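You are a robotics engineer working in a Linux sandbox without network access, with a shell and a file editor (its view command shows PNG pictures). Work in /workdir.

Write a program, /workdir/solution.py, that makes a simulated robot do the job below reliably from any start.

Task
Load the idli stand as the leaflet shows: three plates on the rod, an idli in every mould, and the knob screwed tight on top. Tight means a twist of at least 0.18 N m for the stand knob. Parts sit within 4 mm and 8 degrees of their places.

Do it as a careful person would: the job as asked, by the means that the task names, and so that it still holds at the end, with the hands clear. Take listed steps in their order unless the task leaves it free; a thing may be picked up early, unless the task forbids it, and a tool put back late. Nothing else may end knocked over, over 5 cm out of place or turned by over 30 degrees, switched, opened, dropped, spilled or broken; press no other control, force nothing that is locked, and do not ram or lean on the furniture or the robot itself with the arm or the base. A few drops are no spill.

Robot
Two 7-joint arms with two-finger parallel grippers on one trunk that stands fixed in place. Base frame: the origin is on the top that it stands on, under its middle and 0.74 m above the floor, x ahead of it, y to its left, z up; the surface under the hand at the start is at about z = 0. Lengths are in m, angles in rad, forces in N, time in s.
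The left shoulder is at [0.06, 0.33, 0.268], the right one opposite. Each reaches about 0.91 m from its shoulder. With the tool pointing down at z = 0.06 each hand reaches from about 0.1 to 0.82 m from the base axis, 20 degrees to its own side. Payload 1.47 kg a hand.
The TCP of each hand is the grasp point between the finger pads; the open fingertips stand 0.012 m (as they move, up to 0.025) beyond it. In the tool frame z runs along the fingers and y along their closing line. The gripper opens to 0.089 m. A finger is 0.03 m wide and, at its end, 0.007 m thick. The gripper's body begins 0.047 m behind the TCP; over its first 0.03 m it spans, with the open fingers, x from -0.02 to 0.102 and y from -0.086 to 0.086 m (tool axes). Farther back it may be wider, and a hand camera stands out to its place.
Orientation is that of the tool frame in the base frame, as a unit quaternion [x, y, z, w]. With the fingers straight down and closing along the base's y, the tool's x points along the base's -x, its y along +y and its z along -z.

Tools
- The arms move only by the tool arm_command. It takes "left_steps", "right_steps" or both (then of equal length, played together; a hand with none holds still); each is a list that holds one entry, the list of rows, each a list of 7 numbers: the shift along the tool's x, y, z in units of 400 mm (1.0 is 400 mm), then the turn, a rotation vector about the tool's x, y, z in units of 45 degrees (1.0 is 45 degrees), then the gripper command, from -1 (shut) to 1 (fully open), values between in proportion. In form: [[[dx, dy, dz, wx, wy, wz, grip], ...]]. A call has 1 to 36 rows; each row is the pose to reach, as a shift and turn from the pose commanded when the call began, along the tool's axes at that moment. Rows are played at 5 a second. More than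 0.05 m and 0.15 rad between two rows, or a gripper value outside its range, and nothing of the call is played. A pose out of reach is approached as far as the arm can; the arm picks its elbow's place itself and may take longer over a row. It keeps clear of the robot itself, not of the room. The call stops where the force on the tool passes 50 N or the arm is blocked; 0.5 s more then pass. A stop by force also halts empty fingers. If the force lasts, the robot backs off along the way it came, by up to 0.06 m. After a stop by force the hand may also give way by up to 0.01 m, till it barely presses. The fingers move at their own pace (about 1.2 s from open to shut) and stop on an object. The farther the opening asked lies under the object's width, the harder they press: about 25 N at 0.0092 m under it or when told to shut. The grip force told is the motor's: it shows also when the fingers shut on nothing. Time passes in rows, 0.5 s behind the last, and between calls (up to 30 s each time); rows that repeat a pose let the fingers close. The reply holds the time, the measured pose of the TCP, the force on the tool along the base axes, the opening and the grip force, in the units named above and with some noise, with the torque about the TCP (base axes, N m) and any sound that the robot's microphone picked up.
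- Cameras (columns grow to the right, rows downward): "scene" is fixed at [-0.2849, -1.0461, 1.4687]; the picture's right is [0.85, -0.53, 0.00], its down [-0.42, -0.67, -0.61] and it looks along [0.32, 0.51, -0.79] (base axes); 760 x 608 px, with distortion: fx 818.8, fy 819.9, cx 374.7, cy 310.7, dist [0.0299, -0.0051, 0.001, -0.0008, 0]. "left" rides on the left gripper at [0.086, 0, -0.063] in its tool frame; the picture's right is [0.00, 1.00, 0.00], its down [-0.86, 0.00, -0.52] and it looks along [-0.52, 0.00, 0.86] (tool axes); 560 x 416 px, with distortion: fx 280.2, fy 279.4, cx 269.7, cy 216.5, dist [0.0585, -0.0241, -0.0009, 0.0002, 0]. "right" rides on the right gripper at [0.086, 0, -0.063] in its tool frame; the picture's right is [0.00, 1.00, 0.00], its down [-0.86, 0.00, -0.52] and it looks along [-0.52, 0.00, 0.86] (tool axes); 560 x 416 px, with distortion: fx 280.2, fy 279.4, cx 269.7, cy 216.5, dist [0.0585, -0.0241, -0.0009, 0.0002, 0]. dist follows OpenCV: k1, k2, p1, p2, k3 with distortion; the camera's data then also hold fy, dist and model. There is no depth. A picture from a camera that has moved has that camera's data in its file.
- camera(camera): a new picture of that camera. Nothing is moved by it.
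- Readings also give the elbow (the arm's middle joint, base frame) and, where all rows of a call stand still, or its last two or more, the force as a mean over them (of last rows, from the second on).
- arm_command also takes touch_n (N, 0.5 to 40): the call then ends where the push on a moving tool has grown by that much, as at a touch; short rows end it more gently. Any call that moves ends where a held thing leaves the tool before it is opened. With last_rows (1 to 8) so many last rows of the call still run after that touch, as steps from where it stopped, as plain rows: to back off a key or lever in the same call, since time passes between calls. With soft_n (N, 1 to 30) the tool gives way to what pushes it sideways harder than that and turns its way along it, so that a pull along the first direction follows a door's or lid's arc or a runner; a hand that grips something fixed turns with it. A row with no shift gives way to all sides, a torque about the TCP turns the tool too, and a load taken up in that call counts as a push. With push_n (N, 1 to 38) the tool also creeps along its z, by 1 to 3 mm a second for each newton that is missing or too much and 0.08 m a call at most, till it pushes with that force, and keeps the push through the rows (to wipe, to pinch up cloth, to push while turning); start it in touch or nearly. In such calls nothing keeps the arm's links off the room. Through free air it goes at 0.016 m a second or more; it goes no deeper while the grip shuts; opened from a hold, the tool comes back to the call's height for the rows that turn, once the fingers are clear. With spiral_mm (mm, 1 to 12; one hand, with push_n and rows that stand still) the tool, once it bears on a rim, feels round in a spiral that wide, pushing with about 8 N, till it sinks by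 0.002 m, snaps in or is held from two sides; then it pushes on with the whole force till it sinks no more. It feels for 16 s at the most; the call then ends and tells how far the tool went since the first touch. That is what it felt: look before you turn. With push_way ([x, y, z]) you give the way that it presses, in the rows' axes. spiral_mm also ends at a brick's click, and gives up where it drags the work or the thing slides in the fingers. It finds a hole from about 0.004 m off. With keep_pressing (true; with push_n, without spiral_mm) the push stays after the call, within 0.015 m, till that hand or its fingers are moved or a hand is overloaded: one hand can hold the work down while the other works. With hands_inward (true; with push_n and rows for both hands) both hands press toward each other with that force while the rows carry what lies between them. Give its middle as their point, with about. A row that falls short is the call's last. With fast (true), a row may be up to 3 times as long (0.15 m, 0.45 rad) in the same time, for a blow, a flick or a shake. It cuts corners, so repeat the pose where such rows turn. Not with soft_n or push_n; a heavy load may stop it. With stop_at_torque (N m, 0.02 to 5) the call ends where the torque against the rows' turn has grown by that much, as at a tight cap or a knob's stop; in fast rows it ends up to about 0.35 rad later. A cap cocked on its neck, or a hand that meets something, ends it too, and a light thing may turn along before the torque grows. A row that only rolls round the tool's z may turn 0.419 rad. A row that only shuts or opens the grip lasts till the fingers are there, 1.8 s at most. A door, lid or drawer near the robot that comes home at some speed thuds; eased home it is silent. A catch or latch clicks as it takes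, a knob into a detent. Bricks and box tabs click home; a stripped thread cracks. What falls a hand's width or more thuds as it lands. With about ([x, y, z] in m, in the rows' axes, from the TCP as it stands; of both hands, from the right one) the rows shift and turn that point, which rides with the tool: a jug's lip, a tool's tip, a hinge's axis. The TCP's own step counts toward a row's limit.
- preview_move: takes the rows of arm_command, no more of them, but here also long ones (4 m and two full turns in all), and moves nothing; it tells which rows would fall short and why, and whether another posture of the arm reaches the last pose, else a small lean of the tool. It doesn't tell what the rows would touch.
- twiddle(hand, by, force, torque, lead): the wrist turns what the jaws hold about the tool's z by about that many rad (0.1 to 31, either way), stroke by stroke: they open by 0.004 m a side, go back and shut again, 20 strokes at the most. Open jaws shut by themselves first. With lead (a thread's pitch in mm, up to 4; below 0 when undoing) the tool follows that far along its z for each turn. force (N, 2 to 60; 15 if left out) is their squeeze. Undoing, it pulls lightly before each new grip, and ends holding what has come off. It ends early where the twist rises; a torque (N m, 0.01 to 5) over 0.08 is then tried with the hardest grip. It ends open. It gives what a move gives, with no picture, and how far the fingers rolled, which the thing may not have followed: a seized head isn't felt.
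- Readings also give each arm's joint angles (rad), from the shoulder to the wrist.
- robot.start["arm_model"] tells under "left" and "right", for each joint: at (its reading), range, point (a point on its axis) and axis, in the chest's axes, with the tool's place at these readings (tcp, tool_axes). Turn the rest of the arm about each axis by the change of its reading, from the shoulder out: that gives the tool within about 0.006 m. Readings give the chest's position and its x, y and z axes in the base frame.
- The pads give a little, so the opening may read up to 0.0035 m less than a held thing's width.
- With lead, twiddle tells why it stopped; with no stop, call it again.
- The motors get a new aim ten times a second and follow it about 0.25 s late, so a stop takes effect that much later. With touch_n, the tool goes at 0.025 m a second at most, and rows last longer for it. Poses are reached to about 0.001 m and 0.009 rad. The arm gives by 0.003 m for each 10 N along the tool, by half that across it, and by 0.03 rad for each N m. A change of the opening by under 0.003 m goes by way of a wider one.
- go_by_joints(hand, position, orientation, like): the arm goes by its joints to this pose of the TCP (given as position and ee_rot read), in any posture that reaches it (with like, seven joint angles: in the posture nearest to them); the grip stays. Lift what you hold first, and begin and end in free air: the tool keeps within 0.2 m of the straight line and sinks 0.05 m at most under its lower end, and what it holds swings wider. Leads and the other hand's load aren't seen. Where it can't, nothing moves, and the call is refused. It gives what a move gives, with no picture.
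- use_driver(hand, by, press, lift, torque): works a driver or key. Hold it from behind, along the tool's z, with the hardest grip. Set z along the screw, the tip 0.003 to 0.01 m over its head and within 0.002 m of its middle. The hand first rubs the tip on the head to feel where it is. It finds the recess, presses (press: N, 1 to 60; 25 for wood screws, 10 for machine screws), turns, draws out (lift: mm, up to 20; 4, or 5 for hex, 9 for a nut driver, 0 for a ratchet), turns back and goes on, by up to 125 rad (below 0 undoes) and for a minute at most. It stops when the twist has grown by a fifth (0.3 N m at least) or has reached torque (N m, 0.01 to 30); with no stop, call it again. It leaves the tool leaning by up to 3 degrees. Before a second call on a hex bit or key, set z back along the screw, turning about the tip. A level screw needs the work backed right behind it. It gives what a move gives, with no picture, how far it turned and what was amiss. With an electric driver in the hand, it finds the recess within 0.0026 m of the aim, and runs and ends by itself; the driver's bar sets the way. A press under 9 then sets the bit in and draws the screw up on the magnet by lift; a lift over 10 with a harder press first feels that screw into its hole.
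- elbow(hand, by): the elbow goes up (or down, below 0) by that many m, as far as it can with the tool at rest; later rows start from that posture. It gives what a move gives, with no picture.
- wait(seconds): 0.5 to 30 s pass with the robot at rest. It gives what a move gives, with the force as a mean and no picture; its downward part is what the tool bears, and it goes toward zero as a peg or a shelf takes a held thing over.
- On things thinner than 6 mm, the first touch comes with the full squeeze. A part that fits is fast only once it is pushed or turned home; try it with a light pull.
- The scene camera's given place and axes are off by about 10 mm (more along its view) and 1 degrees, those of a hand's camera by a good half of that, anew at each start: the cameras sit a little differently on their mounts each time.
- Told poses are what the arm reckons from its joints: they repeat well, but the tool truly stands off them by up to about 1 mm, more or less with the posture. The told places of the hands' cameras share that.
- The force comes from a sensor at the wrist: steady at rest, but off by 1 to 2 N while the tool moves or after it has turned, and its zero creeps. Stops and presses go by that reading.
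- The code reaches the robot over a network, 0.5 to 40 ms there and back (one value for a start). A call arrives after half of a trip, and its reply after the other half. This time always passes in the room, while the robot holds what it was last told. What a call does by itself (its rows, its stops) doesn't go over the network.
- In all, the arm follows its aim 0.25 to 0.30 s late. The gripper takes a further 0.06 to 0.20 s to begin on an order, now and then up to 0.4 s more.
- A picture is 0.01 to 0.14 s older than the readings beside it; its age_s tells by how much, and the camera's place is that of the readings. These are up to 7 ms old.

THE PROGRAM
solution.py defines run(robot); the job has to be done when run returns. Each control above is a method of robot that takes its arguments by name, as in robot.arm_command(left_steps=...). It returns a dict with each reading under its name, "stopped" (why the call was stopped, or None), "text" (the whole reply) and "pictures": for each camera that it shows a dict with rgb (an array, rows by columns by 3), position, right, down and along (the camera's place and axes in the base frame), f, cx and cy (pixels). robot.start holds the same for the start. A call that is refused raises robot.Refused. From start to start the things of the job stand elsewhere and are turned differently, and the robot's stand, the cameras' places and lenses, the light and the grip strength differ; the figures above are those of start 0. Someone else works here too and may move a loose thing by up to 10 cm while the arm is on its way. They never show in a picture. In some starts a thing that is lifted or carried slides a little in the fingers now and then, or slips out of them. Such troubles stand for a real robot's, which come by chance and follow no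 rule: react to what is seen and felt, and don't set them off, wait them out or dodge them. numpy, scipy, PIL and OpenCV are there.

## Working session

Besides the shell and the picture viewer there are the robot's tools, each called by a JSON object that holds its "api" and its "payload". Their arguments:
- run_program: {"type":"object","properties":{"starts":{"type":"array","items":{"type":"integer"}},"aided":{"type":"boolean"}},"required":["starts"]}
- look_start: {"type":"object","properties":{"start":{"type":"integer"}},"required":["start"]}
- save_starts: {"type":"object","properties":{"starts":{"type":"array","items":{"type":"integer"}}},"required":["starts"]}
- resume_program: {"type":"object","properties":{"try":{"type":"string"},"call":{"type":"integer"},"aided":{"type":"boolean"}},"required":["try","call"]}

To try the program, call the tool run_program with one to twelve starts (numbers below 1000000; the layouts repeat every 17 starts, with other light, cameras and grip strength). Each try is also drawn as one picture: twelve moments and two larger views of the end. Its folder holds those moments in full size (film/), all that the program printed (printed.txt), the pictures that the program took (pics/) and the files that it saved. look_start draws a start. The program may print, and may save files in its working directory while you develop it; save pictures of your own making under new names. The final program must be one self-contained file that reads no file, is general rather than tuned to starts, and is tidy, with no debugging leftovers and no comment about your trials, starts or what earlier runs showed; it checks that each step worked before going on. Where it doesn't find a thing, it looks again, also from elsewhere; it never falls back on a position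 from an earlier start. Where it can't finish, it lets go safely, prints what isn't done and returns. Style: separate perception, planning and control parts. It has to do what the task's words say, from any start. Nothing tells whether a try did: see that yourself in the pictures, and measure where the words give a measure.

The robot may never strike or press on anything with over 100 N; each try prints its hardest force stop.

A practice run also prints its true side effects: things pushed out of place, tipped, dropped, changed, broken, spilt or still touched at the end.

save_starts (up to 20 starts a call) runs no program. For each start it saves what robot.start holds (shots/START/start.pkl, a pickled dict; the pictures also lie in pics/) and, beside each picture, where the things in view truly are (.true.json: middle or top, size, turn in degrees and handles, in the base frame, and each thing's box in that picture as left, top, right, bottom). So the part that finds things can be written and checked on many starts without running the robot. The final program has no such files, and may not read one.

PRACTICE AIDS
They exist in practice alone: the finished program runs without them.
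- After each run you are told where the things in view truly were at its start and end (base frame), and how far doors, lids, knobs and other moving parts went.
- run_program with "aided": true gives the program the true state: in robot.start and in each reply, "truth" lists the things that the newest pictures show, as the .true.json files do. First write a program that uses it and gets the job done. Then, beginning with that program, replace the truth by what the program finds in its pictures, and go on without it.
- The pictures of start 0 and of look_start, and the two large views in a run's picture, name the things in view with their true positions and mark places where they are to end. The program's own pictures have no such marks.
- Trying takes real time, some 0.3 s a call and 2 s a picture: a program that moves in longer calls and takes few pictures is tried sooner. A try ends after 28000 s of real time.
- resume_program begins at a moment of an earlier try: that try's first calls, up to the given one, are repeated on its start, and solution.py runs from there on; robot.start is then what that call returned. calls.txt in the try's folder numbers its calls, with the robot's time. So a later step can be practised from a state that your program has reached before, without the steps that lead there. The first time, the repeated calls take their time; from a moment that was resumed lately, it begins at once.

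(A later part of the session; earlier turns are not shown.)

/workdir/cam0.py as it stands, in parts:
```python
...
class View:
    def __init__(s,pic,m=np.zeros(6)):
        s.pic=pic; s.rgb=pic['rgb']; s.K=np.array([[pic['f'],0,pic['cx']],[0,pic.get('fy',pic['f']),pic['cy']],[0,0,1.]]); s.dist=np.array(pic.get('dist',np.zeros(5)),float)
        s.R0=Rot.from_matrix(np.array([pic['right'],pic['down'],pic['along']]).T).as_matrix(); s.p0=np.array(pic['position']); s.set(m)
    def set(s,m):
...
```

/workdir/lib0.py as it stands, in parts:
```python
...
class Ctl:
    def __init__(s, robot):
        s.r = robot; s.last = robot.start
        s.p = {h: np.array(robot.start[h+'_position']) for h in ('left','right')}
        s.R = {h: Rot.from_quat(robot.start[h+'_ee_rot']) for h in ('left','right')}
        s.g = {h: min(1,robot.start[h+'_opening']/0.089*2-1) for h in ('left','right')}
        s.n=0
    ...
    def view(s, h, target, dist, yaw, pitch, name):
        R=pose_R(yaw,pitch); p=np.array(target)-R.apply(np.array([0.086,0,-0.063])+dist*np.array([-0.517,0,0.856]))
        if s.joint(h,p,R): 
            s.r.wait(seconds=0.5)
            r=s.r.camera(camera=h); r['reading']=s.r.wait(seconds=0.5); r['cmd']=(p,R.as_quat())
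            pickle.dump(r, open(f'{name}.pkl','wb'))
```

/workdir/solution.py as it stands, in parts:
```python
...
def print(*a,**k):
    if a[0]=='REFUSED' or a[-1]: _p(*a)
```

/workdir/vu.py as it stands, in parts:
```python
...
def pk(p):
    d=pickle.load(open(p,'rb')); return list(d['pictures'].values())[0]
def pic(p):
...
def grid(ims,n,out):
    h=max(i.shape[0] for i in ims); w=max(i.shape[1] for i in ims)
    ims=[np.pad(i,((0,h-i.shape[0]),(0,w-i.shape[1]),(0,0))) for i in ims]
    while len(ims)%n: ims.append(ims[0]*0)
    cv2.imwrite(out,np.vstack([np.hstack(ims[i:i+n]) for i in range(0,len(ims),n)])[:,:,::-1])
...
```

{"api": "run_program", "payload": {"starts": [58,60,62,63,65,67], "aided": true}}

```text
start 58: the program ran to its end; ended at 27 s after 20 calls; force stops 0; side effects: none; picture: runs/013_start58/film.png
truly, at the start (base frame, m): idli stand foot middle [0.255, -0.259, 0.072], turned 15.0 degrees; idli plate middle [0.197, -0.043, 0.019], turned 58.0 degrees; frozen idli middle [0.099, -0.531, 0.013], turned -162.0 degrees; frozen idli middle [0.298, -0.708, 0.013], turned -83.0 degrees; frozen idli middle [0.291, -0.427, 0.017], turned -70.0 degrees; idli plate middle [0.448, -0.018, 0.019], turned -38.0 degrees; frozen idli middle [0.452, -0.21, 0.013], turned -57.0 degrees; frozen idli middle [0.191, -0.401, 0.013], turned 148.0 degrees; frozen idli middle [0.43, -0.413, 0.017], turned 159.0 degrees; idli plate middle [0.541, 0.221, 0.019], turned 76.0 degrees; frozen idli middle [0.514, -0.399, 0.015], turned 88.0 degrees; frozen idli middle [0.446, -0.49, 0.017], turned -90.0 degrees; frozen idli middle [0.484, -0.678, 0.013], turned -57.0 degrees; stand knob middle [0.5, -0.309, 0.015], turned 68.0 degrees
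truly, at the end (base frame, m): idli stand foot middle [0.255, -0.259, 0.072], turned 15.0 degrees; idli plate middle [0.197, -0.043, 0.019], turned 58.0 degrees; frozen idli middle [0.099, -0.531, 0.013], turned -162.0 degrees; frozen idli middle [0.298, -0.708, 0.013], turned -83.0 degrees; frozen idli middle [0.291, -0.427, 0.017], turned -70.0 degrees; idli plate middle [0.448, -0.018, 0.019], turned -38.0 degrees; frozen idli middle [0.452, -0.21, 0.013], turned -57.0 degrees; frozen idli middle [0.191, -0.401, 0.013], turned 148.0 degrees; frozen idli middle [0.43, -0.413, 0.017], turned 159.0 degrees; idli plate middle [0.541, 0.221, 0.019], turned 76.0 degrees; frozen idli middle [0.514, -0.399, 0.015], turned 88.0 degrees; frozen idli middle [0.446, -0.49, 0.017], turned -90.0 degrees; frozen idli middle [0.484, -0.678, 0.013], turned -57.0 degrees; stand knob middle [0.5, -0.309, 0.015], turned 68.0 degrees; parts holder middle [0.358, 0.74, 0.02], turned -90.0 degrees

start 60: the program ran to its end; ended at 30 s after 20 calls; force stops 0; side effects: none; picture: runs/013_start60/film.png
truly, at the start (base frame, m): idli stand foot middle [0.242, 0.007, 0.072], turned -97.0 degrees; idli plate middle [0.284, 0.193, 0.019], turned -93.0 degrees; frozen idli middle [0.354, -0.196, 0.017], turned 119.0 degrees; frozen idli middle [0.452, -0.218, 0.017], turned 105.0 degrees; frozen idli middle [0.211, -0.48, 0.013], turned 154.0 degrees; idli plate middle [0.498, 0.18, 0.019], turned -50.0 degrees; frozen idli middle [0.524, -0.31, 0.013], turned -2.0 degrees; frozen idli middle [0.503, -0.092, 0.013], turned -17.0 degrees; frozen idli middle [0.389, -0.449, 0.013], turned 29.0 degrees; idli plate middle [0.268, 0.472, 0.019], turned -158.0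 degrees; frozen idli middle [0.174, -0.28, 0.013], turned -99.0 degrees; frozen idli middle [0.514, -0.395, 0.015], turned -2.0 degrees; stand knob middle [0.378, -0.087, 0.015], turned 146.0 degrees; steel tray middle [0.368, -0.29, 0.005], turned -90.0 degrees; idli stand leaflet middle [0.667, -0.163, 0.133], turned -90.0 degrees
truly, at the end (base frame, m): idli stand foot middle [0.242, 0.007, 0.072], turned -97.0 degrees; idli plate middle [0.284, 0.193, 0.019], turned -93.0 degrees; frozen idli middle [0.354, -0.196, 0.017], turned 119.0 degrees; frozen idli middle [0.452, -0.218, 0.017], turned 105.0 degrees; frozen idli middle [0.211, -0.48, 0.013], turned 154.0 degrees; idli plate middle [0.498, 0.18, 0.019], turned -50.0 degrees; frozen idli middle [0.524, -0.31, 0.013], turned -2.0 degrees; frozen idli middle [0.503, -0.092, 0.013], turned -17.0 degrees; frozen idli middle [0.389, -0.449, 0.013], turned 29.0 degrees; idli plate middle [0.268, 0.472, 0.019], turned -158.0 degrees; frozen idli middle [0.122, -0.182, 0.013], turned 26.0 degrees; frozen idli middle [0.174, -0.28, 0.013], turned -99.0 degrees; frozen idli middle [0.514, -0.395, 0.015], turned -2.0 degrees; stand knob middle [0.378, -0.087, 0.015], turned 146.0 degrees

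start 62: the program ran to its end; ended at 29 s after 20 calls; force stops 0; side effects: none; picture: runs/013_start62/film.png
truly, at the start (base frame, m): idli stand foot middle [0.195, 0.149, 0.072], turned 168.0 degrees; idli plate middle [0.273, 0.345, 0.019], turned -102.0 degrees; frozen idli middle [0.39, 0.193, 0.013], turned 92.0 degrees; frozen idli middle [0.185, -0.234, 0.013], turned -16.0 degrees; frozen idli middle [0.209, -0.028, 0.013], turned 19.0 degrees; idli plate middle [0.533, 0.386, 0.019], turned -40.0 degrees; frozen idli middle [0.363, -0.043, 0.017], turned 102.0 degrees; frozen idli middle [0.361, -0.166, 0.017], turned 180.0 degrees; frozen idli middle [0.411, 0.092, 0.013], turned 179.0 degrees; idli plate middle [0.421, 0.647, 0.019], turned 151.0 degrees; frozen idli middle [0.127, -0.146, 0.013], turned 101.0 degrees; frozen idli middle [0.331, -0.248, 0.013], turned 109.0 degrees; frozen idli middle [0.501, -0.267, 0.013], turned -62.0 degrees; stand knob middle [0.481, 0.167, 0.015], turned -15.0 degrees; steel tray middle [0.368, -0.09, 0.005], turned -90.0 degrees; idli stand leaflet middle [0.662, 0.05, 0.133], turned -90.0 degrees
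truly, at the end (base frame, m): idli stand foot middle [0.195, 0.149, 0.072], turned 168.0 degrees; idli plate middle [0.273, 0.345, 0.019], turned -102.0 degrees; frozen idli middle [0.39, 0.193, 0.013], turned 92.0 degrees; frozen idli middle [0.185, -0.234, 0.013], turned -16.0 degrees; frozen idli middle [0.209, -0.028, 0.013], turned 19.0 degrees; idli plate middle [0.533, 0.386, 0.019], turned -40.0 degrees; frozen idli middle [0.363, -0.043, 0.017], turned 102.0 degrees; frozen idli middle [0.361, -0.166, 0.017], turned 180.0 degrees; frozen idli middle [0.411, 0.092, 0.013], turned 179.0 degrees; idli plate middle [0.421, 0.647, 0.019], turned 151.0 degrees; frozen idli middle [0.127, -0.146, 0.013], turned 101.0 degrees; frozen idli middle [0.331, -0.248, 0.013], turned 109.0 degrees; frozen idli middle [0.501, -0.267, 0.013], turned -62.0 degrees; stand knob middle [0.481, 0.167, 0.015], turned -15.0 degrees

start 63: the program ran to its end; ended at 27 s after 20 calls; force stops 0; side effects: none; picture: runs/013_start63/film.png
truly, at the start (base frame, m): idli stand foot middle [0.35, -0.136, 0.072], turned 78.0 degrees; idli plate middle [0.231, 0.078, 0.019], turned -21.0 degrees; frozen idli middle [0.486, -0.204, 0.013], turned -101.0 degrees; frozen idli middle [0.286, -0.307, 0.017], turned 92.0 degrees; frozen idli middle [0.258, -0.589, 0.013], turned -73.0 degrees; idli plate middle [0.555, 0.093, 0.019], turned -90.0 degrees; frozen idli middle [0.368, -0.312, 0.017], turned -90.0 degrees; frozen idli middle [0.136, -0.462, 0.013], turned 78.0 degrees; frozen idli middle [0.409, -0.573, 0.013], turned 103.0 degrees; idli plate middle [0.394, 0.323, 0.019], turned 165.0 degrees; frozen idli middle [0.168, -0.264, 0.013], turned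 -141.0 degrees; frozen idli middle [0.469, -0.367, 0.017], turned -41.0 degrees; frozen idli middle [0.392, -0.468, 0.017], turned 88.0 degrees; stand knob middle [0.481, -0.024, 0.015], turned 171.0 degrees; steel tray middle [0.368, -0.39, 0.005], turned -90.0 degrees; idli stand leaflet middle [0.663, -0.266, 0.133], turned -88.0 degrees
truly, at the end (base frame, m): idli stand foot middle [0.35, -0.136, 0.072], turned 78.0 degrees; idli plate middle [0.231, 0.078, 0.019], turned -21.0 degrees; frozen idli middle [0.486, -0.204, 0.013], turned -101.0 degrees; frozen idli middle [0.286, -0.307, 0.017], turned 92.0 degrees; frozen idli middle [0.258, -0.589, 0.013], turned -73.0 degrees; idli plate middle [0.555, 0.093, 0.019], turned -90.0 degrees; frozen idli middle [0.368, -0.312, 0.017], turned -90.0 degrees; frozen idli middle [0.136, -0.462, 0.013], turned 78.0 degrees; frozen idli middle [0.409, -0.573, 0.013], turned 103.0 degrees; idli plate middle [0.394, 0.323, 0.019], turned 165.0 degrees; frozen idli middle [0.168, -0.264, 0.013], turned -141.0 degrees; frozen idli middle [0.469, -0.367, 0.017], turned -41.0 degrees; frozen idli middle [0.392, -0.468, 0.017], turned 88.0 degrees; stand knob middle [0.481, -0.024, 0.015], turned 171.0 degrees

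start 65: the program ran to its end; ended at 28 s after 20 calls; force stops 0; side effects: none; picture: runs/013_start65/film.png
truly, at the start (base frame, m): idli stand foot middle [0.233, -0.054, 0.072], turned 94.0 degrees; idli plate middle [0.202, 0.131, 0.019], turned -83.0 degrees; frozen idli middle [0.081, -0.516, 0.013], turned -102.0 degrees; frozen idli middle [0.448, -0.514, 0.013], turned -167.0 degrees; idli plate middle [0.511, 0.121, 0.019], turned -48.0 degrees; frozen idli middle [0.379, -0.054, 0.013], turned -168.0 degrees; frozen idli middle [0.333, -0.329, 0.017], turned -85.0 degrees; frozen idli middle [0.34, -0.406, 0.017], turned -85.0 degrees; idli plate middle [0.392, 0.394, 0.019], turned 138.0 degrees; frozen idli middle [0.016, -0.197, 0.013], turned -15.0 degrees; frozen idli middle [0.408, -0.176, 0.015], turned 83.0 degrees; frozen idli middle [0.261, -0.509, 0.013], turned 92.0 degrees; stand knob middle [0.343, 0.089, 0.015], turned -147.0 degrees; steel tray middle [0.333, -0.329, 0.005], turned -85.0 degrees; idli stand leaflet middle [0.612, -0.268, 0.133], turned -90.0 degrees
truly, at the end (base frame, m): idli stand foot middle [0.233, -0.054, 0.072], turned 94.0 degrees; idli plate middle [0.202, 0.131, 0.019], turned -83.0 degrees; frozen idli middle [0.13, -0.182, 0.013], turned 137.0 degrees; frozen idli middle [0.081, -0.516, 0.013], turned -102.0 degrees; frozen idli middle [0.448, -0.514, 0.013], turned -167.0 degrees; idli plate middle [0.511, 0.121, 0.019], turned -48.0 degrees; frozen idli middle [0.379, -0.054, 0.013], turned -168.0 degrees; frozen idli middle [0.333, -0.329, 0.017], turned -85.0 degrees; frozen idli middle [0.34, -0.406, 0.017], turned -85.0 degrees; idli plate middle [0.392, 0.394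, 0.019], turned 138.0 degrees; frozen idli middle [0.016, -0.197, 0.013], turned -15.0 degrees; frozen idli middle [0.408, -0.176, 0.015], turned 83.0 degrees; frozen idli middle [0.261, -0.509, 0.013], turned 92.0 degrees; stand knob middle [0.343, 0.089, 0.015], turned -147.0 degrees; star die middle [0.268, 0.89, 0.026], turned -90.0 degrees; parts holder middle [0.308, 0.89, 0.02], turned -90.0 degrees

start 67: the program ran to its end; ended at 30 s after 20 calls; force stops 0; side effects: none; picture: runs/013_start67/film.png
truly, at the start (base frame, m): idli stand foot middle [0.289, -0.002, 0.072], turned -86.0 degrees; idli plate middle [0.195, 0.191, 0.019], turned -93.0 degrees; frozen idli middle [0.189, -0.405, 0.013], turned 94.0 degrees; frozen idli middle [0.29, -0.29, 0.017], turned -90.0 degrees; frozen idli middle [0.467, -0.127, 0.013], turned -101.0 degrees; idli plate middle [0.499, 0.189, 0.019], turned -42.0 degrees; frozen idli middle [0.161, -0.096, 0.013], turned -116.0 degrees; frozen idli middle [0.371, -0.474, 0.013], turned -75.0 degrees; frozen idli middle [0.143, -0.245, 0.013], turned 41.0 degrees; idli plate middle [0.387, 0.464, 0.019], turned 146.0 degrees; frozen idli middle [0.515, -0.039, 0.013], turned -179.0 degrees; frozen idli middle [0.297, -0.124, 0.013], turned 72.0 degrees; frozen idli middle [0.514, -0.309, 0.015], turned 27.0 degrees; stand knob middle [0.41, 0.026, 0.015], turned -53.0 degrees; steel tray middle [0.368, -0.29, 0.005], turned -90.0 degrees; idli stand leaflet middle [0.662, -0.15, 0.133], turned -90.0 degrees
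truly, at the end (base frame, m): idli stand foot middle [0.289, -0.002, 0.072], turned -86.0 degrees; idli plate middle [0.195, 0.191, 0.019], turned -93.0 degrees; frozen idli middle [0.189, -0.405, 0.013], turned 94.0 degrees; frozen idli middle [0.29, -0.29, 0.017], turned -90.0 degrees; frozen idli middle [0.467, -0.127, 0.013], turned -101.0 degrees; idli plate middle [0.499, 0.189, 0.019], turned -42.0 degrees; frozen idli middle [0.161, -0.096, 0.013], turned -116.0 degrees; frozen idli middle [0.371, -0.474, 0.013], turned -75.0 degrees; frozen idli middle [0.143, -0.245, 0.013], turned 41.0 degrees; idli plate middle [0.387, 0.464, 0.019], turned 146.0 degrees; frozen idli middle [0.515, -0.039, 0.013], turned -179.0 degrees; frozen idli middle [0.297, -0.124, 0.013], turned 72.0 degrees; frozen idli middle [0.514, -0.309, 0.015], turned 27.0 degrees; stand knob middle [0.41, 0.026, 0.015], turned -53.0 degrees
```

```bash
cd /workdir && ls -la --time-style=full-iso runs/013_start*/s_left0.pkl runs/013_start*/start.pkl | awk '{print $7,$9}'; python3 -c "
from vu import *
ims=[pk(f'runs/013_start{s}/s_{h}{k}.pkl')['rgb'] for s in (58,65) for h in ('left','right') for k in range(3)]
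grid(ims,3,'v/a.png')
"
```

```text
22:32:26.967375729 runs/013_start58/s_left0.pkl
22:32:48.198843330 runs/013_start58/start.pkl
22:32:24.942844375 runs/013_start60/s_left0.pkl
22:32:48.139159339 runs/013_start60/start.pkl
22:32:26.645470324 runs/013_start62/s_left0.pkl
22:32:49.622263866 runs/013_start62/start.pkl
22:32:50.585760573 runs/013_start63/s_left0.pkl
22:33:10.130071531 runs/013_start63/start.pkl
22:32:46.798633951 runs/013_start65/s_left0.pkl
22:33:07.583496563 runs/013_start65/start.pkl
22:32:25.018455514 runs/013_start67/s_left0.pkl
22:32:49.001424989 runs/013_start67/start.pkl
```

View /workdir/v/a.png

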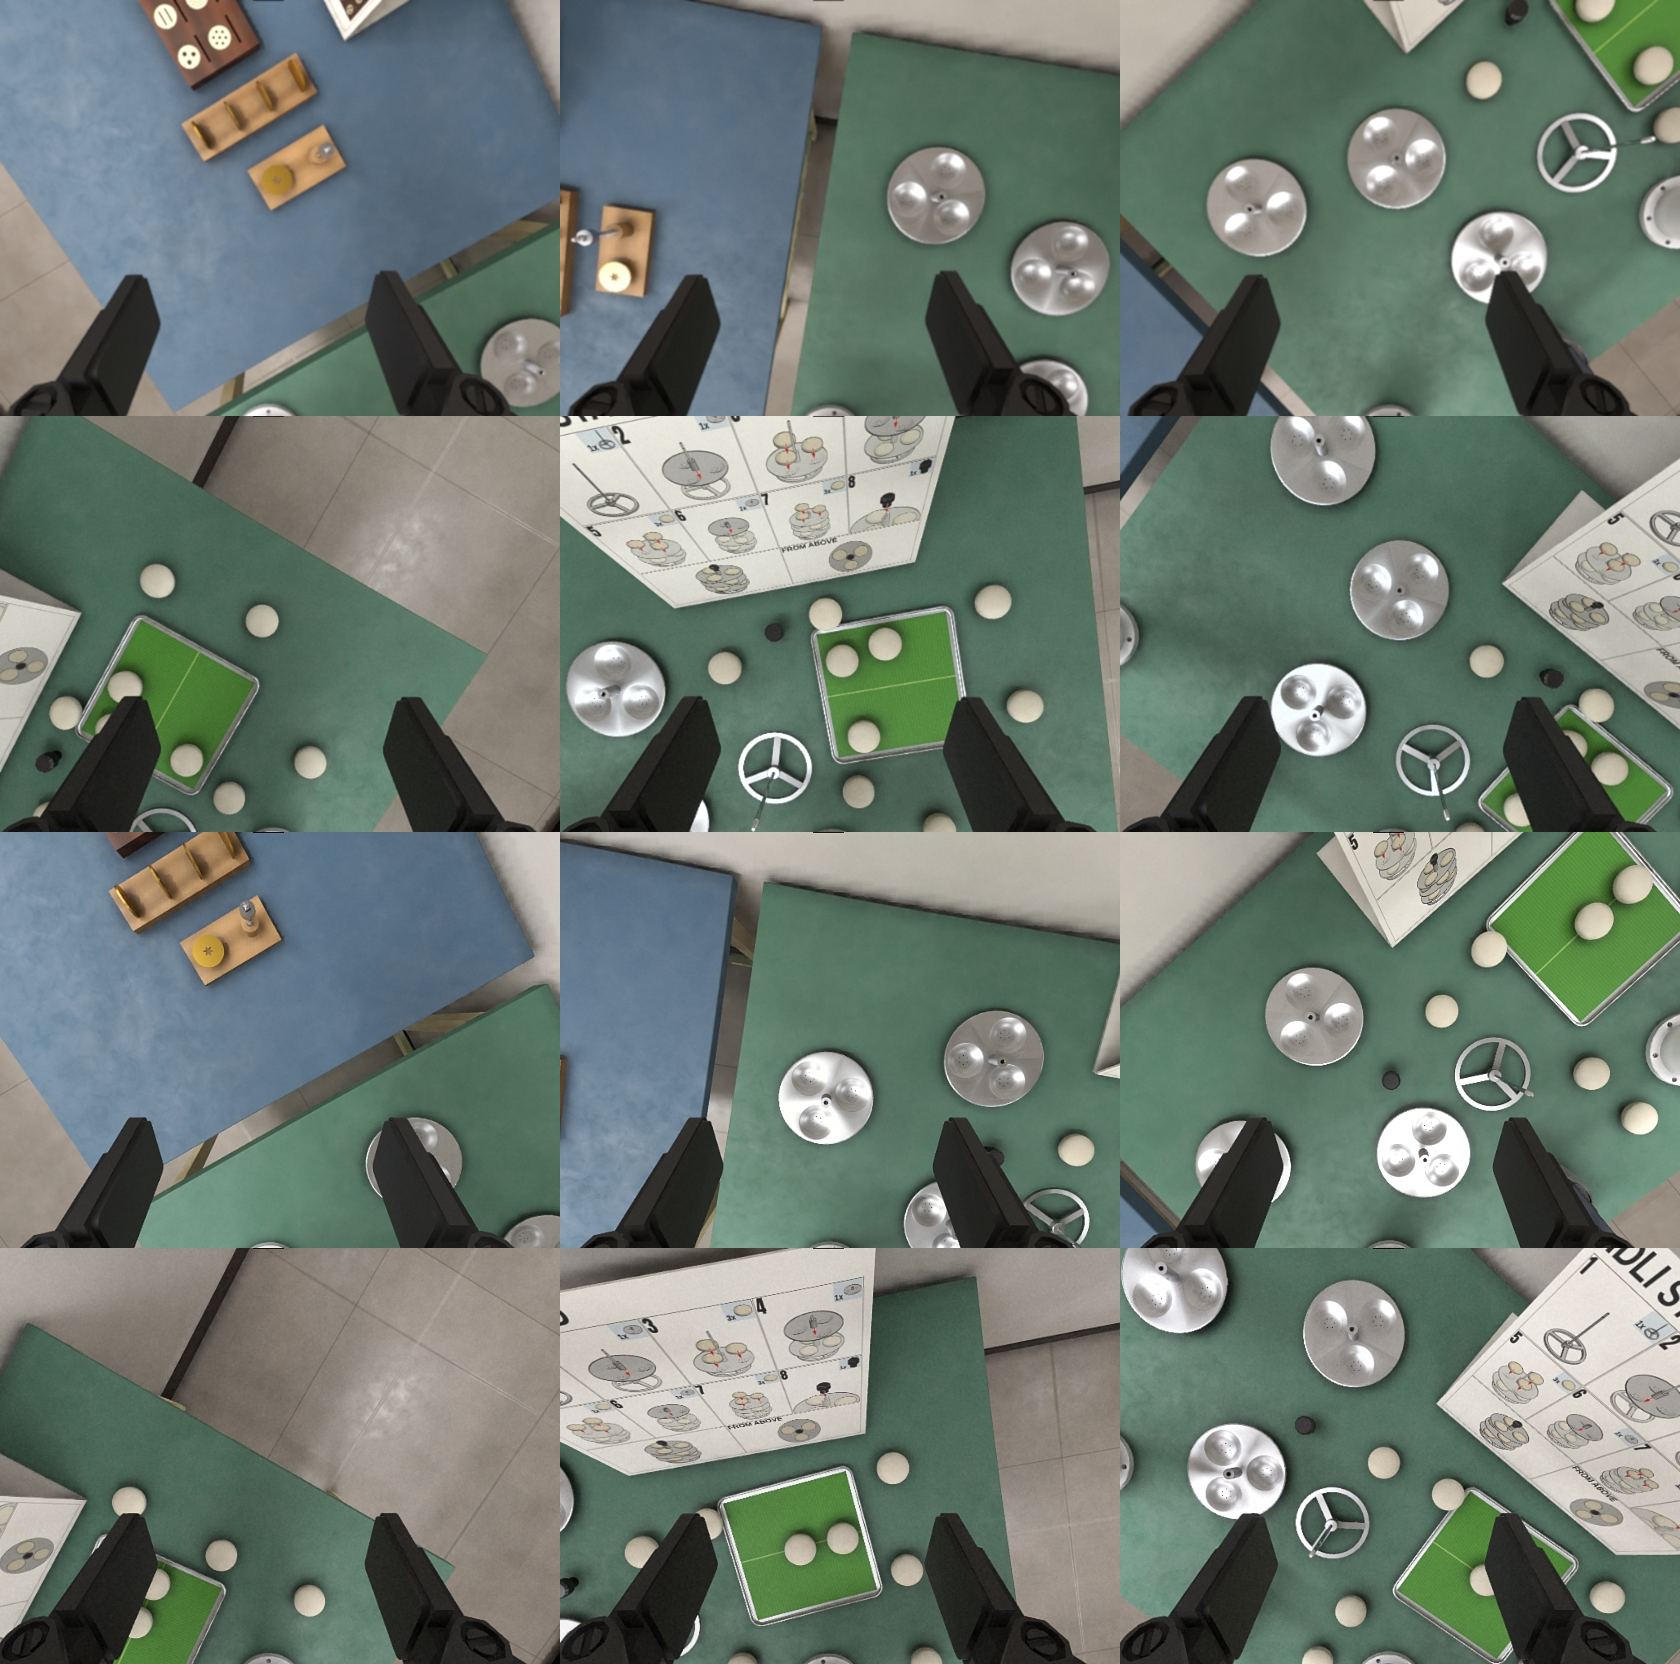

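```bash
mkdir -p /workdir/src && cd /workdir
cat > src/00_head.py <<'E'
"""Loads the idli stand: three staggered plates, an idli in every mould, the knob tight on top.

The file has four parts. Perception finds the things in the hand cameras' pictures, planning
chooses grips and ways, control turns poses into robot calls, and the job puts them together.
Lengths are in m and angles in rad; a pose is a 4 x 4 matrix in the base frame.
"""
from dataclasses import dataclass, field

import cv2
import numpy as np
from scipy import ndimage
from scipy.optimize import least_squares
from scipy.spatial.transform import Rotation

# =============================================================================================
# The parts and the gripper
# =============================================================================================

UP = np.array([0.0, 0.0, 1.0])
THIRD = 2 * np.pi / 3

# A plate's origin is the lower end of its hole; its x axis points to a mould.
PLATE_RADIUS, PLATE_RIM_Z, PLATE_FACE_Z, PLATE_HEIGHT = 0.0834, 0.0124, 0.012, 0.038
SLEEVE_RADIUS = 0.009
MOULD_ORBIT, MOULD_FLOOR_Z, VENT_ORBIT = 0.0469, 0.0035, 0.008

# The foot's origin is on the table under the rod; its x axis points along a spoke.
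RING_OUTER, RING_INNER, RING_Z = 0.066, 0.058, 0.0053
HUB_HEIGHT, ROD_RADIUS, ROD_TOP = 0.020, 0.003, 0.145

# An idli's origin is its middle.
IDLI_RADIUS, IDLI_HALF_HEIGHT = 0.028, 0.0125

# The knob's origin is the mouth of its thread.
KNOB_RADIUS, KNOB_STEM_RADIUS, KNOB_STEM, KNOB_HEIGHT = 0.016, 0.010, 0.014, 0.030
THREAD_PITCH = 0.001

# The leaflet: the moulds of each plate, from the lowest up, lie this far round from the spokes.
LEAFLET_TURNS = (THIRD / 2, 0.0, THIRD / 2)
STACK_TOP = HUB_HEIGHT + len(LEAFLET_TURNS) * PLATE_HEIGHT
TIGHT_TORQUE = 0.18

TRAY_HALF, TRAY_FLOOR_HALF, TRAY_FLOOR_Z, TRAY_RIM_Z = 0.125, 0.112, 0.004, 0.009
LEAFLET_HALF, LEAFLET_DEPTH, LEAFLET_HEIGHT, LEAFLET_LEAN = 0.21, 0.193, 0.265, 0.5

FULL_OPENING = 0.089
CAMERA_PLACE = np.array([0.086, 0.0, -0.063])
LOOK_DOWN = 0.54  # the tool's pitch at which its camera looks straight down


def fingertip(opening):
    """How far the fingertips stand beyond the TCP."""
    return np.interp(opening, [0.018, 0.032, 0.056, 0.070, 0.089],
                     [0.0251, 0.0249, 0.0219, 0.0187, 0.0121])


class Setback(Exception):
    """A step did not work out; it may be tried again after a new look."""


# =============================================================================================
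# Geometry
# =============================================================================================

def frame(position=(0, 0, 0), turn=(0, 0, 0)):
    pose = np.eye(4)
    pose[:3, :3] = Rotation.from_rotvec(turn).as_matrix()
    pose[:3, 3] = position
    return pose


def tool_frame(position, heading, pitch):
    """Fingers down and the camera toward `heading`; `pitch` raises the camera's side."""
    return frame(position, UP * heading) @ np.diag([1.0, -1, -1, 1]) @ frame(turn=(0, pitch, 0))


def place(pose):
    return pose[..., :3, 3]


def yaw(pose):
    return np.arctan2(pose[..., 1, 0], pose[..., 0, 0])


def tilt(pose):
    return np.arccos(np.clip(pose[2, 2], -1, 1))


def turn_of(pose):
    return Rotation.from_matrix(pose[..., :3, :3]).as_rotvec()


def relative(pose, other):
    """`other` in the axes of `pose`."""
    return np.linalg.inv(pose) @ other


def carry(pose, points):
    """Points given in the axes of a pose (or of each of many poses), in the base frame."""
    return np.asarray(points) @ np.swapaxes(pose[..., :3, :3], -1, -2) + place(pose)[..., None, :]


def shifted(pose, shift):
    pose = pose.copy()
    pose[..., :3, 3] += shift
    return pose


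def turned(pose, turn, pivot=None):
    """The pose turned by a rotation vector in base axes, about its own origin or `pivot`."""
    pivot = place(pose) if pivot is None else pivot
    return frame(pivot, turn) @ shifted(pose, -pivot)


def gap(pose, other):
    """The level distance between two poses."""
    return float(np.linalg.norm((place(pose) - place(other))[:2]))


def wrap(angle, period=2 * np.pi):
    return (angle + period / 2) % period - period / 2


def unit(vectors):
    return vectors / np.maximum(np.linalg.norm(vectors, axis=-1, keepdims=True), 1e-12)


def radial(angles):
    return np.stack([np.cos(angles), np.sin(angles), np.zeros_like(angles)], axis=-1)


def circle(radius, z, count, phase=0.0):
    return radius * radial(phase + np.arange(count) * 2 * np.pi / count) + UP * z


SEATS = circle(MOULD_ORBIT, MOULD_FLOOR_Z + IDLI_HALF_HEIGHT, 3)
VENTS = np.concatenate([MOULD_ORBIT * radial(k * THIRD)
                        + circle(VENT_ORBIT, MOULD_FLOOR_Z, 6, np.pi / 6) for k in range(3)])


E
cat > src/10_perception.py <<'E'
# =============================================================================================
# Perception
# =============================================================================================

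@dataclass
class Camera:
    """What has been learnt about one hand's camera."""
    mount: np.ndarray = field(default_factory=lambda: np.zeros(6))  # shift and turn, own axes
    table_hue: np.ndarray = None
    table_votes: float = 0.0
    calibrated: bool = False


class View:
    """One picture of a hand camera: where it was taken and what each pixel shows."""

    def __init__(self, picture, tool, opening, camera):
        self.tool = tool
        self.focal = np.array([picture['f'], picture.get('fy', picture['f'])])
        self.middle = np.array([picture['cx'], picture['cy']])
        self.distortion = np.array(picture.get('dist', np.zeros(5)), float)
        axes = np.array([picture['right'], picture['down'], picture['along']]).T
        self.nominal = frame(carry(tool, [CAMERA_PLACE])[0], Rotation.from_matrix(axes).as_rotvec())
        self.set_mount(camera.mount)
        self.rgb = np.asarray(picture['rgb'], np.float32)
        self.seen = self._beside_fingers(opening, 4 if camera.calibrated else 18)
        self._sort_colours(camera)

    def set_mount(self, mount):
        self.pose = self.nominal @ frame(mount[:3], mount[3:])

    def project(self, points):
        local = (np.asarray(points) - place(self.pose)) @ self.pose[:3, :3]
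        depth = np.maximum(local[..., 2], 1e-4)
        x, y = (np.clip(local[..., k] / depth, -1.3, 1.3) for k in range(2))
        k1, k2, p1, p2, k3 = self.distortion
        r = x * x + y * y
        gain = 1 + r * (k1 + r * (k2 + r * k3))
        bent = [x * gain + 2 * p1 * x * y + p2 * (r + 2 * x * x),
                y * gain + 2 * p2 * x * y + p1 * (r + 2 * y * y)]
        return np.stack(bent, axis=-1) * self.focal + self.middle

    @staticmethod
    def sample(image, pixels):
        """The image's values at an array of pixels; 0 outside the picture."""
        grid = np.float32(pixels).reshape(-1, pixels.shape[-2], 2)
        return cv2.remap(image, grid, None, cv2.INTER_LINEAR).reshape(pixels.shape[:-1])

    def share(self, image, points):
        """The image's mean over those of the points that are in view, and what part these are."""
        pixels = self.project(points)
        seen = self.sample(self.seen, pixels)
        return (self.sample(image, pixels) * seen).sum(-1) / (seen.sum(-1) + 1e-6), seen.mean(-1)

    def hide(self, points, margin=5):
        """Leaves out the part of the picture that a convex thing covers."""
        self._blank(self.seen, points, margin)

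    def _blank(self, image, points, margin):
        hull = cv2.convexHull(np.int32(np.round(self.project(points))))
        cv2.fillConvexPoly(image, hull, 0.0)
        cv2.polylines(image, [hull], True, 0.0, 2 * margin)

    def _beside_fingers(self, opening, margin):
        seen = np.ones(self.rgb.shape[:2], np.float32)
        pad = [(0.015, 0.0, 0.0), (0.015, 0.007, 0.0), (0.015, 0.0, 0.07), (0.015, 0.007, 0.07)]
        back = [(0.009, 0.0, 0.006), (0.009, 0.013, 0.006), (0.009, 0.017, 0.05), (0.009, 0, 0.05)]
        knuckle = [(0.015, 0.005, 0.04), (0.015, 0.02, 0.04), (0.015, 0.045, 0.07),
                   (0.015, 0.045, 0.085), (0.015, 0.0, 0.085)]
        for side in (-1, 1):
            for part in (pad, back, knuckle):
                corners = [(end * x, side * (opening / 2 + y), fingertip(opening) - z)
                           for x, y, z in part for end in (-1, 1)]
                self._blank(seen, carry(self.tool, corners), margin)
        return seen

    def _sort_colours(self, camera):
        """Tells the green table and leaf from the steel, the idlis and the black knob."""
        red, green, blue = np.moveaxis(np.log(cv2.GaussianBlur(self.rgb, (0, 0), 0.9) + 8), 2, 0)
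        hue = np.stack([green - red, green - blue], axis=-1)
        votes, *edges = np.histogram2d(*hue[self.seen > 0][::3].T, bins=(48, 46),
                                       range=((0.12, 0.6), (-0.04, 0.42)))
        votes = ndimage.gaussian_filter(votes, 1.5)
        if camera.table_hue is None or votes.max() > camera.table_votes:
            best = np.unravel_index(votes.argmax(), votes.shape)
            camera.table_hue = np.array([e[k] + 0.005 for e, k in zip(edges, best)])
            camera.table_votes = votes.max()
        greener, yellower = np.moveaxis(hue - camera.table_hue, 2, 0)
        table = (np.abs(greener) < 0.14) & (np.abs(yellower) < 0.14)
        leaf = (greener > -0.05) & (yellower > 0.3)
        plain = (greener <= -0.14) & (greener > -0.55) & (np.abs(yellower + 0.05) < 0.3)
        lighter = green - np.median(green[table] if table.any() else green)
        self.leaf = np.float32(leaf)
        self.bare = np.float32((greener > -0.14) & (yellower > -0.14))
        self.pale = np.float32(plain & (lighter > -0.35))
        self.dark = np.float32(plain & (lighter < -0.25))
        smooth = cv2.GaussianBlur(self.rgb, (0, 0), 0.8)
        self.paleness = 2 * smooth[..., 0] - smooth[..., 1]
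        self.darkness = -2 * smooth[..., 1]

    def specks(self, size):
        """The middles of the small dark spots that are about `size` pixels wide."""
        blur = max(1.0, 0.35 * size)
        grey = np.log(self.rgb.mean(axis=2) + 10)
        xx, xy, yy = (ndimage.gaussian_filter(grey, blur, order=order) * blur ** 2
                      for order in ((0, 2), (1, 1), (2, 0)))
        roundness = ((xx + yy) / 2 - np.hypot((xx - yy) / 2, xy)) * self.seen
        peaks = (roundness == ndimage.maximum_filter(roundness, 5)) & (roundness > 0.01)
        rows, columns = np.nonzero(peaks[1:-1, 1:-1])
        rows, columns, depth = rows + 1, columns + 1, xx + yy
        across = vertex(*(depth[rows, columns + k] for k in (-1, 0, 1)))
        down = vertex(*(depth[rows + k, columns] for k in (-1, 0, 1)))
        return np.stack([columns + across, rows + down], axis=-1)


def vertex(before, at, after):
    """Where the parabola through three evenly spaced values peaks."""
    return np.clip((after - before) / np.maximum(2 * (2 * at - before - after), 1e-9), -1, 1)


def edge_circle(radius, z, eye, count=96, outward=1):
    """A round edge as seen from `eye`: its points, and normals square to the lines of sight."""
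    points = circle(radius, z, count)
    normals = unit(np.cross(points - eye, circle(1, 0, count, np.pi / 2)))
    return points, normals * outward * np.sign(eye[2] - z)


def silhouette(profile, eye, count=64):
    """The same for the outline of a convex turned body with this (radius, z) profile."""
    ahead = unit(UP * profile[:, 1].mean() - eye)
    side = unit(np.cross(ahead, np.eye(3)[np.abs(ahead).argmin()]))
    around = circle(1, 0, count)[:, :2] @ np.array([side, np.cross(ahead, side)])
    normals = around
    for _ in range(3):
        level = normals * [1, 1, 0]
        facing = np.stack([np.linalg.norm(level, axis=1), normals[:, 2]], axis=1)
        radius, z = profile[(facing @ profile.T).argmax(axis=1)].T
        points = unit(level) * radius[:, None] + UP * z[:, None]
        sight = points - eye
        normals = unit(around - ahead * ((sight * around).sum(1) / (sight @ ahead))[:, None])
    return points, normals


def plate_outline(eye):
    return edge_circle(PLATE_RADIUS, PLATE_RIM_Z, eye)


def foot_outline(eye):
    edges = edge_circle(RING_OUTER, RING_Z, eye, 64), edge_circle(RING_INNER, RING_Z, eye, 48, -1)
    return tuple(np.concatenate(part) for part in zip(*edges))


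def idli_outline(eye):
    arc = radial(np.linspace(-np.pi / 2, np.pi / 2, 61))[:, :2]
    return silhouette(np.sign(arc) * np.abs(arc) ** IDLI_POWER * [IDLI_RADIUS, IDLI_HALF_HEIGHT], eye)
IDLI_POWER = 0.8


def knob_outline(eye):
    return silhouette(np.array([(KNOB_STEM_RADIUS, 0), (KNOB_RADIUS, KNOB_STEM),
                                (KNOB_RADIUS, KNOB_HEIGHT - 0.003),
                                (KNOB_RADIUS - 0.003, KNOB_HEIGHT)]), eye)


@dataclass(frozen=True)
class Kind:
    """How one kind of part looks."""
    name: str
    outline: object  # eye -> edge points and their normals, in the part's axes
    black: bool
    rest_z: float  # the height of its origin when it stands on the table
    widest_z: float  # the height of its widest place over its origin
    body: tuple  # between these radii it covers the table, seen from above
    surround: tuple  # between these the table shows
    spokes: bool = False


PLATE = Kind('plate', plate_outline, False, 0.0, PLATE_RIM_Z, (0.02, 0.078), (0.089, 0.099))
FOOT = Kind('foot', foot_outline, False, 0.0, RING_Z, (0.059, 0.065), (0.035, 0.052))
IDLI = Kind('idli', idli_outline, False, IDLI_HALF_HEIGHT, 0.0, (0.0, 0.024), (0.033, 0.041))
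KNOB = Kind('knob', knob_outline, True, 0.0, 0.02, (0.0, 0.014), (0.024, 0.032))


@dataclass
class Fit:
    """A pose, the part of the outline that was in view, and the part of that which matched."""
    pose: np.ndarray
    in_view: float
    match: float
    vents: tuple = ((), ())  # a plate's vent holes: which ones were found, and their pixels

    def good(self, in_view=0.45, match=0.55):
        return self.in_view >= in_view and self.match >= match


def slack(level, height=0.0, lean=0.0, spin=0.0):
    """How far a fit may stray from the first guess, along and about the base axes."""
    return np.array([level, level, height, lean, lean, spin])


def trace_edges(view, kind, pose, reach):
    """The edge strength across each point of the expected outline, `reach` pixels either way."""
    points, normals = kind.outline(place(relative(pose, view.pose)))
    pixels = view.project(carry(pose, points))
    across = unit((normals @ pose[:3, :3].T @ view.pose[:3, :3])[:, :2])
    steps = np.arange(-reach - 0.5, reach + 0.6, 0.5)
    lines = pixels[:, None] + steps[:, None] * across[:, None]
    values = view.sample(view.darkness if kind.black else view.paleness, lines)
    seen = view.sample(view.seen, lines) > 0.999
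    strength = (values[:, :-2] - values[:, 2:]) * (seen[:, :-2] & seen[:, 2:])
    return points, pixels, across, steps[1:-1], strength, seen[:, len(steps) // 2]


def slide_outline(view, kind, pose, search):
    """The pose shifted, level and by up to `search`, to where most edges lie on its outline."""
    scale = view.focal[0] / np.linalg.norm(place(pose) - place(view.pose))
    reach = int(1.6 * search * scale) + 2
    points, pixels, across, steps, strength, _ = trace_edges(view, kind, pose, reach)
    strength = ndimage.maximum_filter1d(np.sqrt(np.clip(strength, 0, 30)), 3, axis=1)
    gain = [((view.project(carry(pose, points) + 1e-3 * way) - pixels) * across).sum(1) * 1e3
            for way in np.eye(3)[:2]]
    ticks = np.linspace(-search, search, 2 * min(int(search * scale) + 1, 30) + 1)
    shifts = np.stack(np.meshgrid(ticks, ticks), axis=-1).reshape(-1, 2)
    shifts = shifts[np.linalg.norm(shifts, axis=1) <= search]
    index = np.clip(np.round((shifts @ gain - steps[0]) * 2), 0, len(steps) - 1).astype(int)
    best = shifts[strength[np.arange(len(points)), index].sum(axis=1).argmax()]
    return shifted(pose, [*best, 0])


def fit_outline(view, kind, guess, freedom, search=0.008, vents=((), ())):
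    """Fits a part's pose to the edges near its expected outline, and to its vent holes."""
    pose = slide_outline(view, kind, guess, search) if search else guess
    free = np.flatnonzero(freedom)
    state = np.r_[place(pose) - place(guess), 0, 0, 0][free] / freedom[free]
    holes, spots = VENTS[list(vents[0])], np.reshape(vents[1], (-1, 2))

    def posed(values):
        change = np.zeros(6)
        change[free] = values * freedom[free]
        return shifted(turned(guess, change[3:]), change[:3])

    for reach in (4, 3, 2):
        points, pixels, across, steps, strength, seen = trace_edges(view, kind, pose, reach)
        rows, peak = np.arange(len(points)), strength[:, 1:-1].argmax(axis=1) + 1
        before, at, after = (strength[rows, peak + k] for k in (-1, 0, 1))
        found = seen & (at > 3) & (at >= before) & (at >= after)
        edges = pixels + across * (steps[peak] + 0.5 * vertex(before, at, after))[:, None]

        def misses(values):
            trial = posed(values)
            off_edge = ((view.project(carry(trial, points)) - edges) * across).sum(1)[found]
            return np.r_[off_edge, 2 * (view.project(carry(trial, holes)) - spots).ravel()]

        for _ in range(4):
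            miss = misses(state)
            slope = np.array([misses(state + 1e-3 * way) - miss for way in np.eye(len(free))]) * 1e3
            weighted = slope / (1 + (miss / (0.3 * reach)) ** 2)
            state = state - np.linalg.solve(weighted @ slope.T + np.eye(len(free)),
                                            weighted @ miss + state)
        pose = posed(state)
    on_edge = np.abs(misses(state)[:found.sum()]) < 1.0
    return Fit(pose, seen.mean(), on_edge.sum() / max(seen.sum(), 1), vents)


def match_vents(view, pose):
    """Turns a plate about its axis to fit the vent holes; gives that pose and the holes found."""
    scale = view.focal[0] / np.linalg.norm(place(pose) - place(view.pose))
    specks = view.specks(0.0018 * scale)
    rim = np.float32(view.project(carry(pose, circle(0.066, MOULD_FLOOR_Z, 24))))
    specks = specks[[cv2.pointPolygonTest(rim, tuple(map(float, s)), False) > 0 for s in specks]]
    if len(specks) < 4:
        return pose, ((), ())
    spins = np.radians(np.arange(-60, 60, 1.0))
    poses = np.array([pose @ frame(turn=UP * spin) for spin in spins])
    offsets = specks - view.project(carry(poses, VENTS))[:, :, None]
    nearest = np.linalg.norm(offsets, axis=-1).min(axis=2)
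    best = np.exp(-(nearest / (0.002 * scale)) ** 2).sum(axis=1).argmax()
    which, pixels = [], []
    for mould, offset in enumerate(offsets[best].reshape(3, 6, -1, 2)):
        shifts = offset[np.linalg.norm(offset, axis=-1) < 0.004 * scale]
        if len(shifts):
            apart = np.linalg.norm(offset - shifts[:, None, None], axis=-1)
            hits = apart.min(axis=2) < max(0.0006 * scale, 1.0)
            shift = hits.sum(axis=1).argmax()
            if hits[shift].sum() >= 4:
                which += list(6 * mould + np.flatnonzero(hits[shift]))
                pixels += list(specks[apart[shift].argmin(axis=1)[hits[shift]]])
    return (poses[best], (which, pixels)) if len(which) >= 5 else (pose, ((), ()))


def fit_plate(view, guess, freedom, search=0.008):
    """A plate's pose from its rim and, where they show, its vent holes, which give its turn."""
    rim = fit_outline(view, PLATE, guess, freedom * [1, 1, 1, 1, 1, 0], search)
    pose, vents = match_vents(view, rim.pose)
    if not len(vents[0]):
        return rim
    return fit_outline(view, PLATE, pose, freedom + [0, 0, 0, 0, 0, 0.2], 0, vents)


def fit_foot(view, guess, search=0.008):
    """The foot's pose from its ring, and its turn from the spokes."""
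    fit = fit_outline(view, FOOT, guess, slack(0.02), search)
    spins = np.radians(np.arange(0, 120, 1.0))
    ways = radial(spins[:, None] + THIRD * np.arange(3))
    points = ways[:, :, None] * np.linspace(0.02, 0.052, 12)[:, None] + UP * RING_Z
    cover, _ = view.share(view.pale, points.reshape(len(spins), -1, 3) + place(fit.pose))
    if cover.max() - cover.min() < 0.4:
        return Fit(fit.pose, fit.in_view, 0.0)
    weights = np.maximum(cover - 0.6 * cover.max(), 0)
    spoke = np.angle(weights @ np.exp(3j * spins)) / 3
    spin = wrap(spoke - yaw(guess), THIRD)
    return Fit(turned(fit.pose, UP * spin), fit.in_view, fit.match)


def table_grid(middle, reach, z, cell):
    ticks = np.arange(-reach, reach, cell)
    xs, ys = np.meshgrid(middle[0] + ticks, middle[1] + ticks, indexing='ij')
    return np.stack([xs, ys, np.full_like(xs, z)], axis=-1)


def likely_places(view, kind, z, cell=0.0025):
    """Poses at height `z` where a patch of the part's colour and size lies on the bare table."""
    eye, ahead = place(view.pose), view.pose[:3, 2]
    grid = table_grid(eye + ahead * eye[2], 1.15 * eye[2], z + kind.widest_z, cell)
    pixels = view.project(grid)
    seen = view.sample(view.seen, pixels)

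    def cover(image, radii):
        ticks = np.arange(-int(radii[1] / cell) - 1, int(radii[1] / cell) + 2) * cell
        distance = np.hypot(*np.meshgrid(ticks, ticks))
        ring = np.float32((distance >= radii[0]) & (distance <= radii[1]))
        in_view, covered = (cv2.filter2D(layer, -1, ring / ring.sum(), borderType=0)
                            for layer in (seen, seen * view.sample(image, pixels)))
        return covered / np.maximum(in_view, 0.5)

    body = cover(view.dark if kind.black else view.pale, kind.body)
    surround = cover(view.bare, kind.surround)
    score = cv2.GaussianBlur(2 * body + surround, (0, 0), 1.0)
    peaks = ((score == ndimage.maximum_filter(score, int(kind.body[1] / cell) | 1))
             & (body > 0.7) & (surround > 0.3))
    order = np.argsort(-score[peaks])[:16]
    return [frame([*point[:2], z]) for point in grid[peaks][order]]


E
cat > t_common.py <<'E'
import pickle,glob,numpy as np,cv2,time,sys,os
from vu import grid
np.set_printoptions(precision=2,suppress=True,linewidth=200)
def load_src(*names):
    return '\n'.join(open(f).read() for f in sorted(glob.glob('/workdir/src/[0-9]*.py')) if not names or os.path.basename(f)[:2] in names)
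exec(compile(load_src(),'/tmp/src_all.py','exec')); open('/tmp/src_all.py','w').write(load_src())
RC=Rotation.from_matrix(np.array([[0,1,0],[-0.856,0,-0.517],[-0.517,0,0.856]]).T).as_matrix()
def old_view(path,cam=None,opening=None):
    d=pickle.load(open(path,'rb')); h,p=list(d['pictures'].items())[0]
    if 'reading' in d:
        r=d['reading']; tool=frame(r[h+'_position'],Rotation.from_quat(r[h+'_ee_rot']).as_rotvec()); opening=r[h+'_opening']
    else:
        R=np.array([p['right'],p['down'],p['along']]).T@RC.T; tool=frame(p['position']-R@CAMERA_PLACE,Rotation.from_matrix(R).as_rotvec())
    v=View(p,tool,opening,cam or Camera()); v.truth=d.get('truth',[]); return v
def draw(v,items=(),scale=1,mask=True):
    im=v.rgb.copy()
    if mask: im[...,2]+=50*(1-v.seen)
    im=cv2.resize(np.clip(im,0,255).astype(np.uint8),None,fx=scale,fy=scale,interpolation=cv2.INTER_CUBIC)
    for kind,f,*txt in items:
        pose=f.pose if isinstance(f,Fit) else f
        pts,_=kind.outline(place(relative(pose,v.pose))); uv=(v.project(carry(pose,pts))+.5)*scale-.5
        for u in uv: cv2.circle(im,tuple(int(round(x)) for x in u),0 if scale==1 else 1,(255,0,0),-1)
        if isinstance(f,Fit):
            for u in f.vents[1]: cv2.circle(im,tuple(int(round((x+.5)*scale-.5)) for x in u),3*scale,(0,0,255),1)
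            cv2.putText(im,f'{kind.name[0]} {f.in_view:.2f} {f.match:.2f}'+''.join(txt),tuple(int(x) for x in uv.mean(0)-[35,0]),0,0.4,(255,0,255))
    return im
E
cat > t1.py <<'E'
from t_common import *
names={'plate':'idli plate','foot':'idli stand foot','idli':'frozen idli','knob':'stand knob'}
res={k:[] for k in names}; ims=[]
for d in sorted(glob.glob('runs/013_*')):
  allt=[t for f in glob.glob(d+'/s*.pkl') for t in pickle.load(open(f,'rb'))['truth']]
  for h in ('left','right'):
    cam=Camera()
    for k in (2,1,0):
        t0=time.time(); v=old_view(f'{d}/s_{h}{k}.pkl',cam); items=[]
        for kind in (PLATE,FOOT,IDLI,KNOB):
            T=np.array([t['centre'] for t in allt if t['name']==names[kind.name]])
            for g in likely_places(v,kind,kind.rest_z):
                f=fit_foot(v,g) if kind is FOOT else fit_outline(v,kind,g,slack(0.02,0.004))
                e=np.linalg.norm(T[:,:2]-place(f.pose)[:2],axis=1).min()
                res[kind.name].append((e*1000,f.in_view,f.match)); items.append((kind,f))
        if d[-2:] in ('60','67'): ims.append(draw(v,items))
    print(d,h,cam.table_hue,round(time.time()-t0,2))
for k,r in res.items():
    r=np.array(r); ok=r[:,0]<25
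    print(k,'true',ok.sum(),'err',np.percentile(r[ok,0],[50,100]),'match',np.percentile(r[ok,2],[0,5,20,50]),'false',(~ok).sum(), r[~ok][np.argsort(-r[~ok,2])][:6].round(2).tolist())
grid(ims,3,'v/a.png')
E
python3 t1.py
```

```text
runs/013_start58 left [0.26 0.16] 0.35
runs/013_start58 right [0.27 0.14] 0.38
runs/013_start60 left [0.3 0.1] 0.41
runs/013_start60 right [0.27 0.11] 0.3
runs/013_start62 left [0.23 0.21] 0.44
runs/013_start62 right [0.23 0.19] 0.28
runs/013_start63 left [0.28 0.14] 0.34
runs/013_start63 right [0.26 0.14] 0.34
runs/013_start65 left [0.27 0.15] 0.37
runs/013_start65 right [0.26 0.13] 0.34
runs/013_start67 left [0.23 0.2 ] 0.41
runs/013_start67 right [0.14 0.23] 0.32
plate true 50 err [ 3.62 21.74] match [0.93 0.99 1.   1.  ] false 84 [[501.73, 0.69, 0.39], [377.24, 0.48, 0.39], [503.26, 0.49, 0.38], [455.05, 0.49, 0.38], [215.87, 1.0, 0.36], [268.11, 0.75, 0.35]]
foot true 14 err [ 2.96 14.75] match [0.59 0.79 0.95 0.97] false 16 [[71.6, 0.69, 0.27], [698.32, 0.53, 0.17], [461.57, 1.0, 0.12], [576.56, 0.6, 0.09], [366.29, 1.0, 0.0], [391.74, 1.0, 0.0]]
idli true 147 err [ 4.99 24.74] match [0.36 0.8  0.99 1.  ] false 329 [[197.29, 0.23, 0.73], [106.61, 0.55, 0.71], [316.53, 0.38, 0.67], [199.25, 0.22, 0.64], [345.87, 0.44, 0.64], [641.91, 0.25, 0.62]]
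knob true 20 err [ 4.23 12.37] match [0.88 0.96 1.   1.  ] false 83 [[519.47, 1.0, 0.59], [716.01, 1.0, 0.59], [648.25, 1.0, 0.56], [553.96, 0.41, 0.5], [708.38, 0.39, 0.48], [693.56, 0.72, 0.48]]
```

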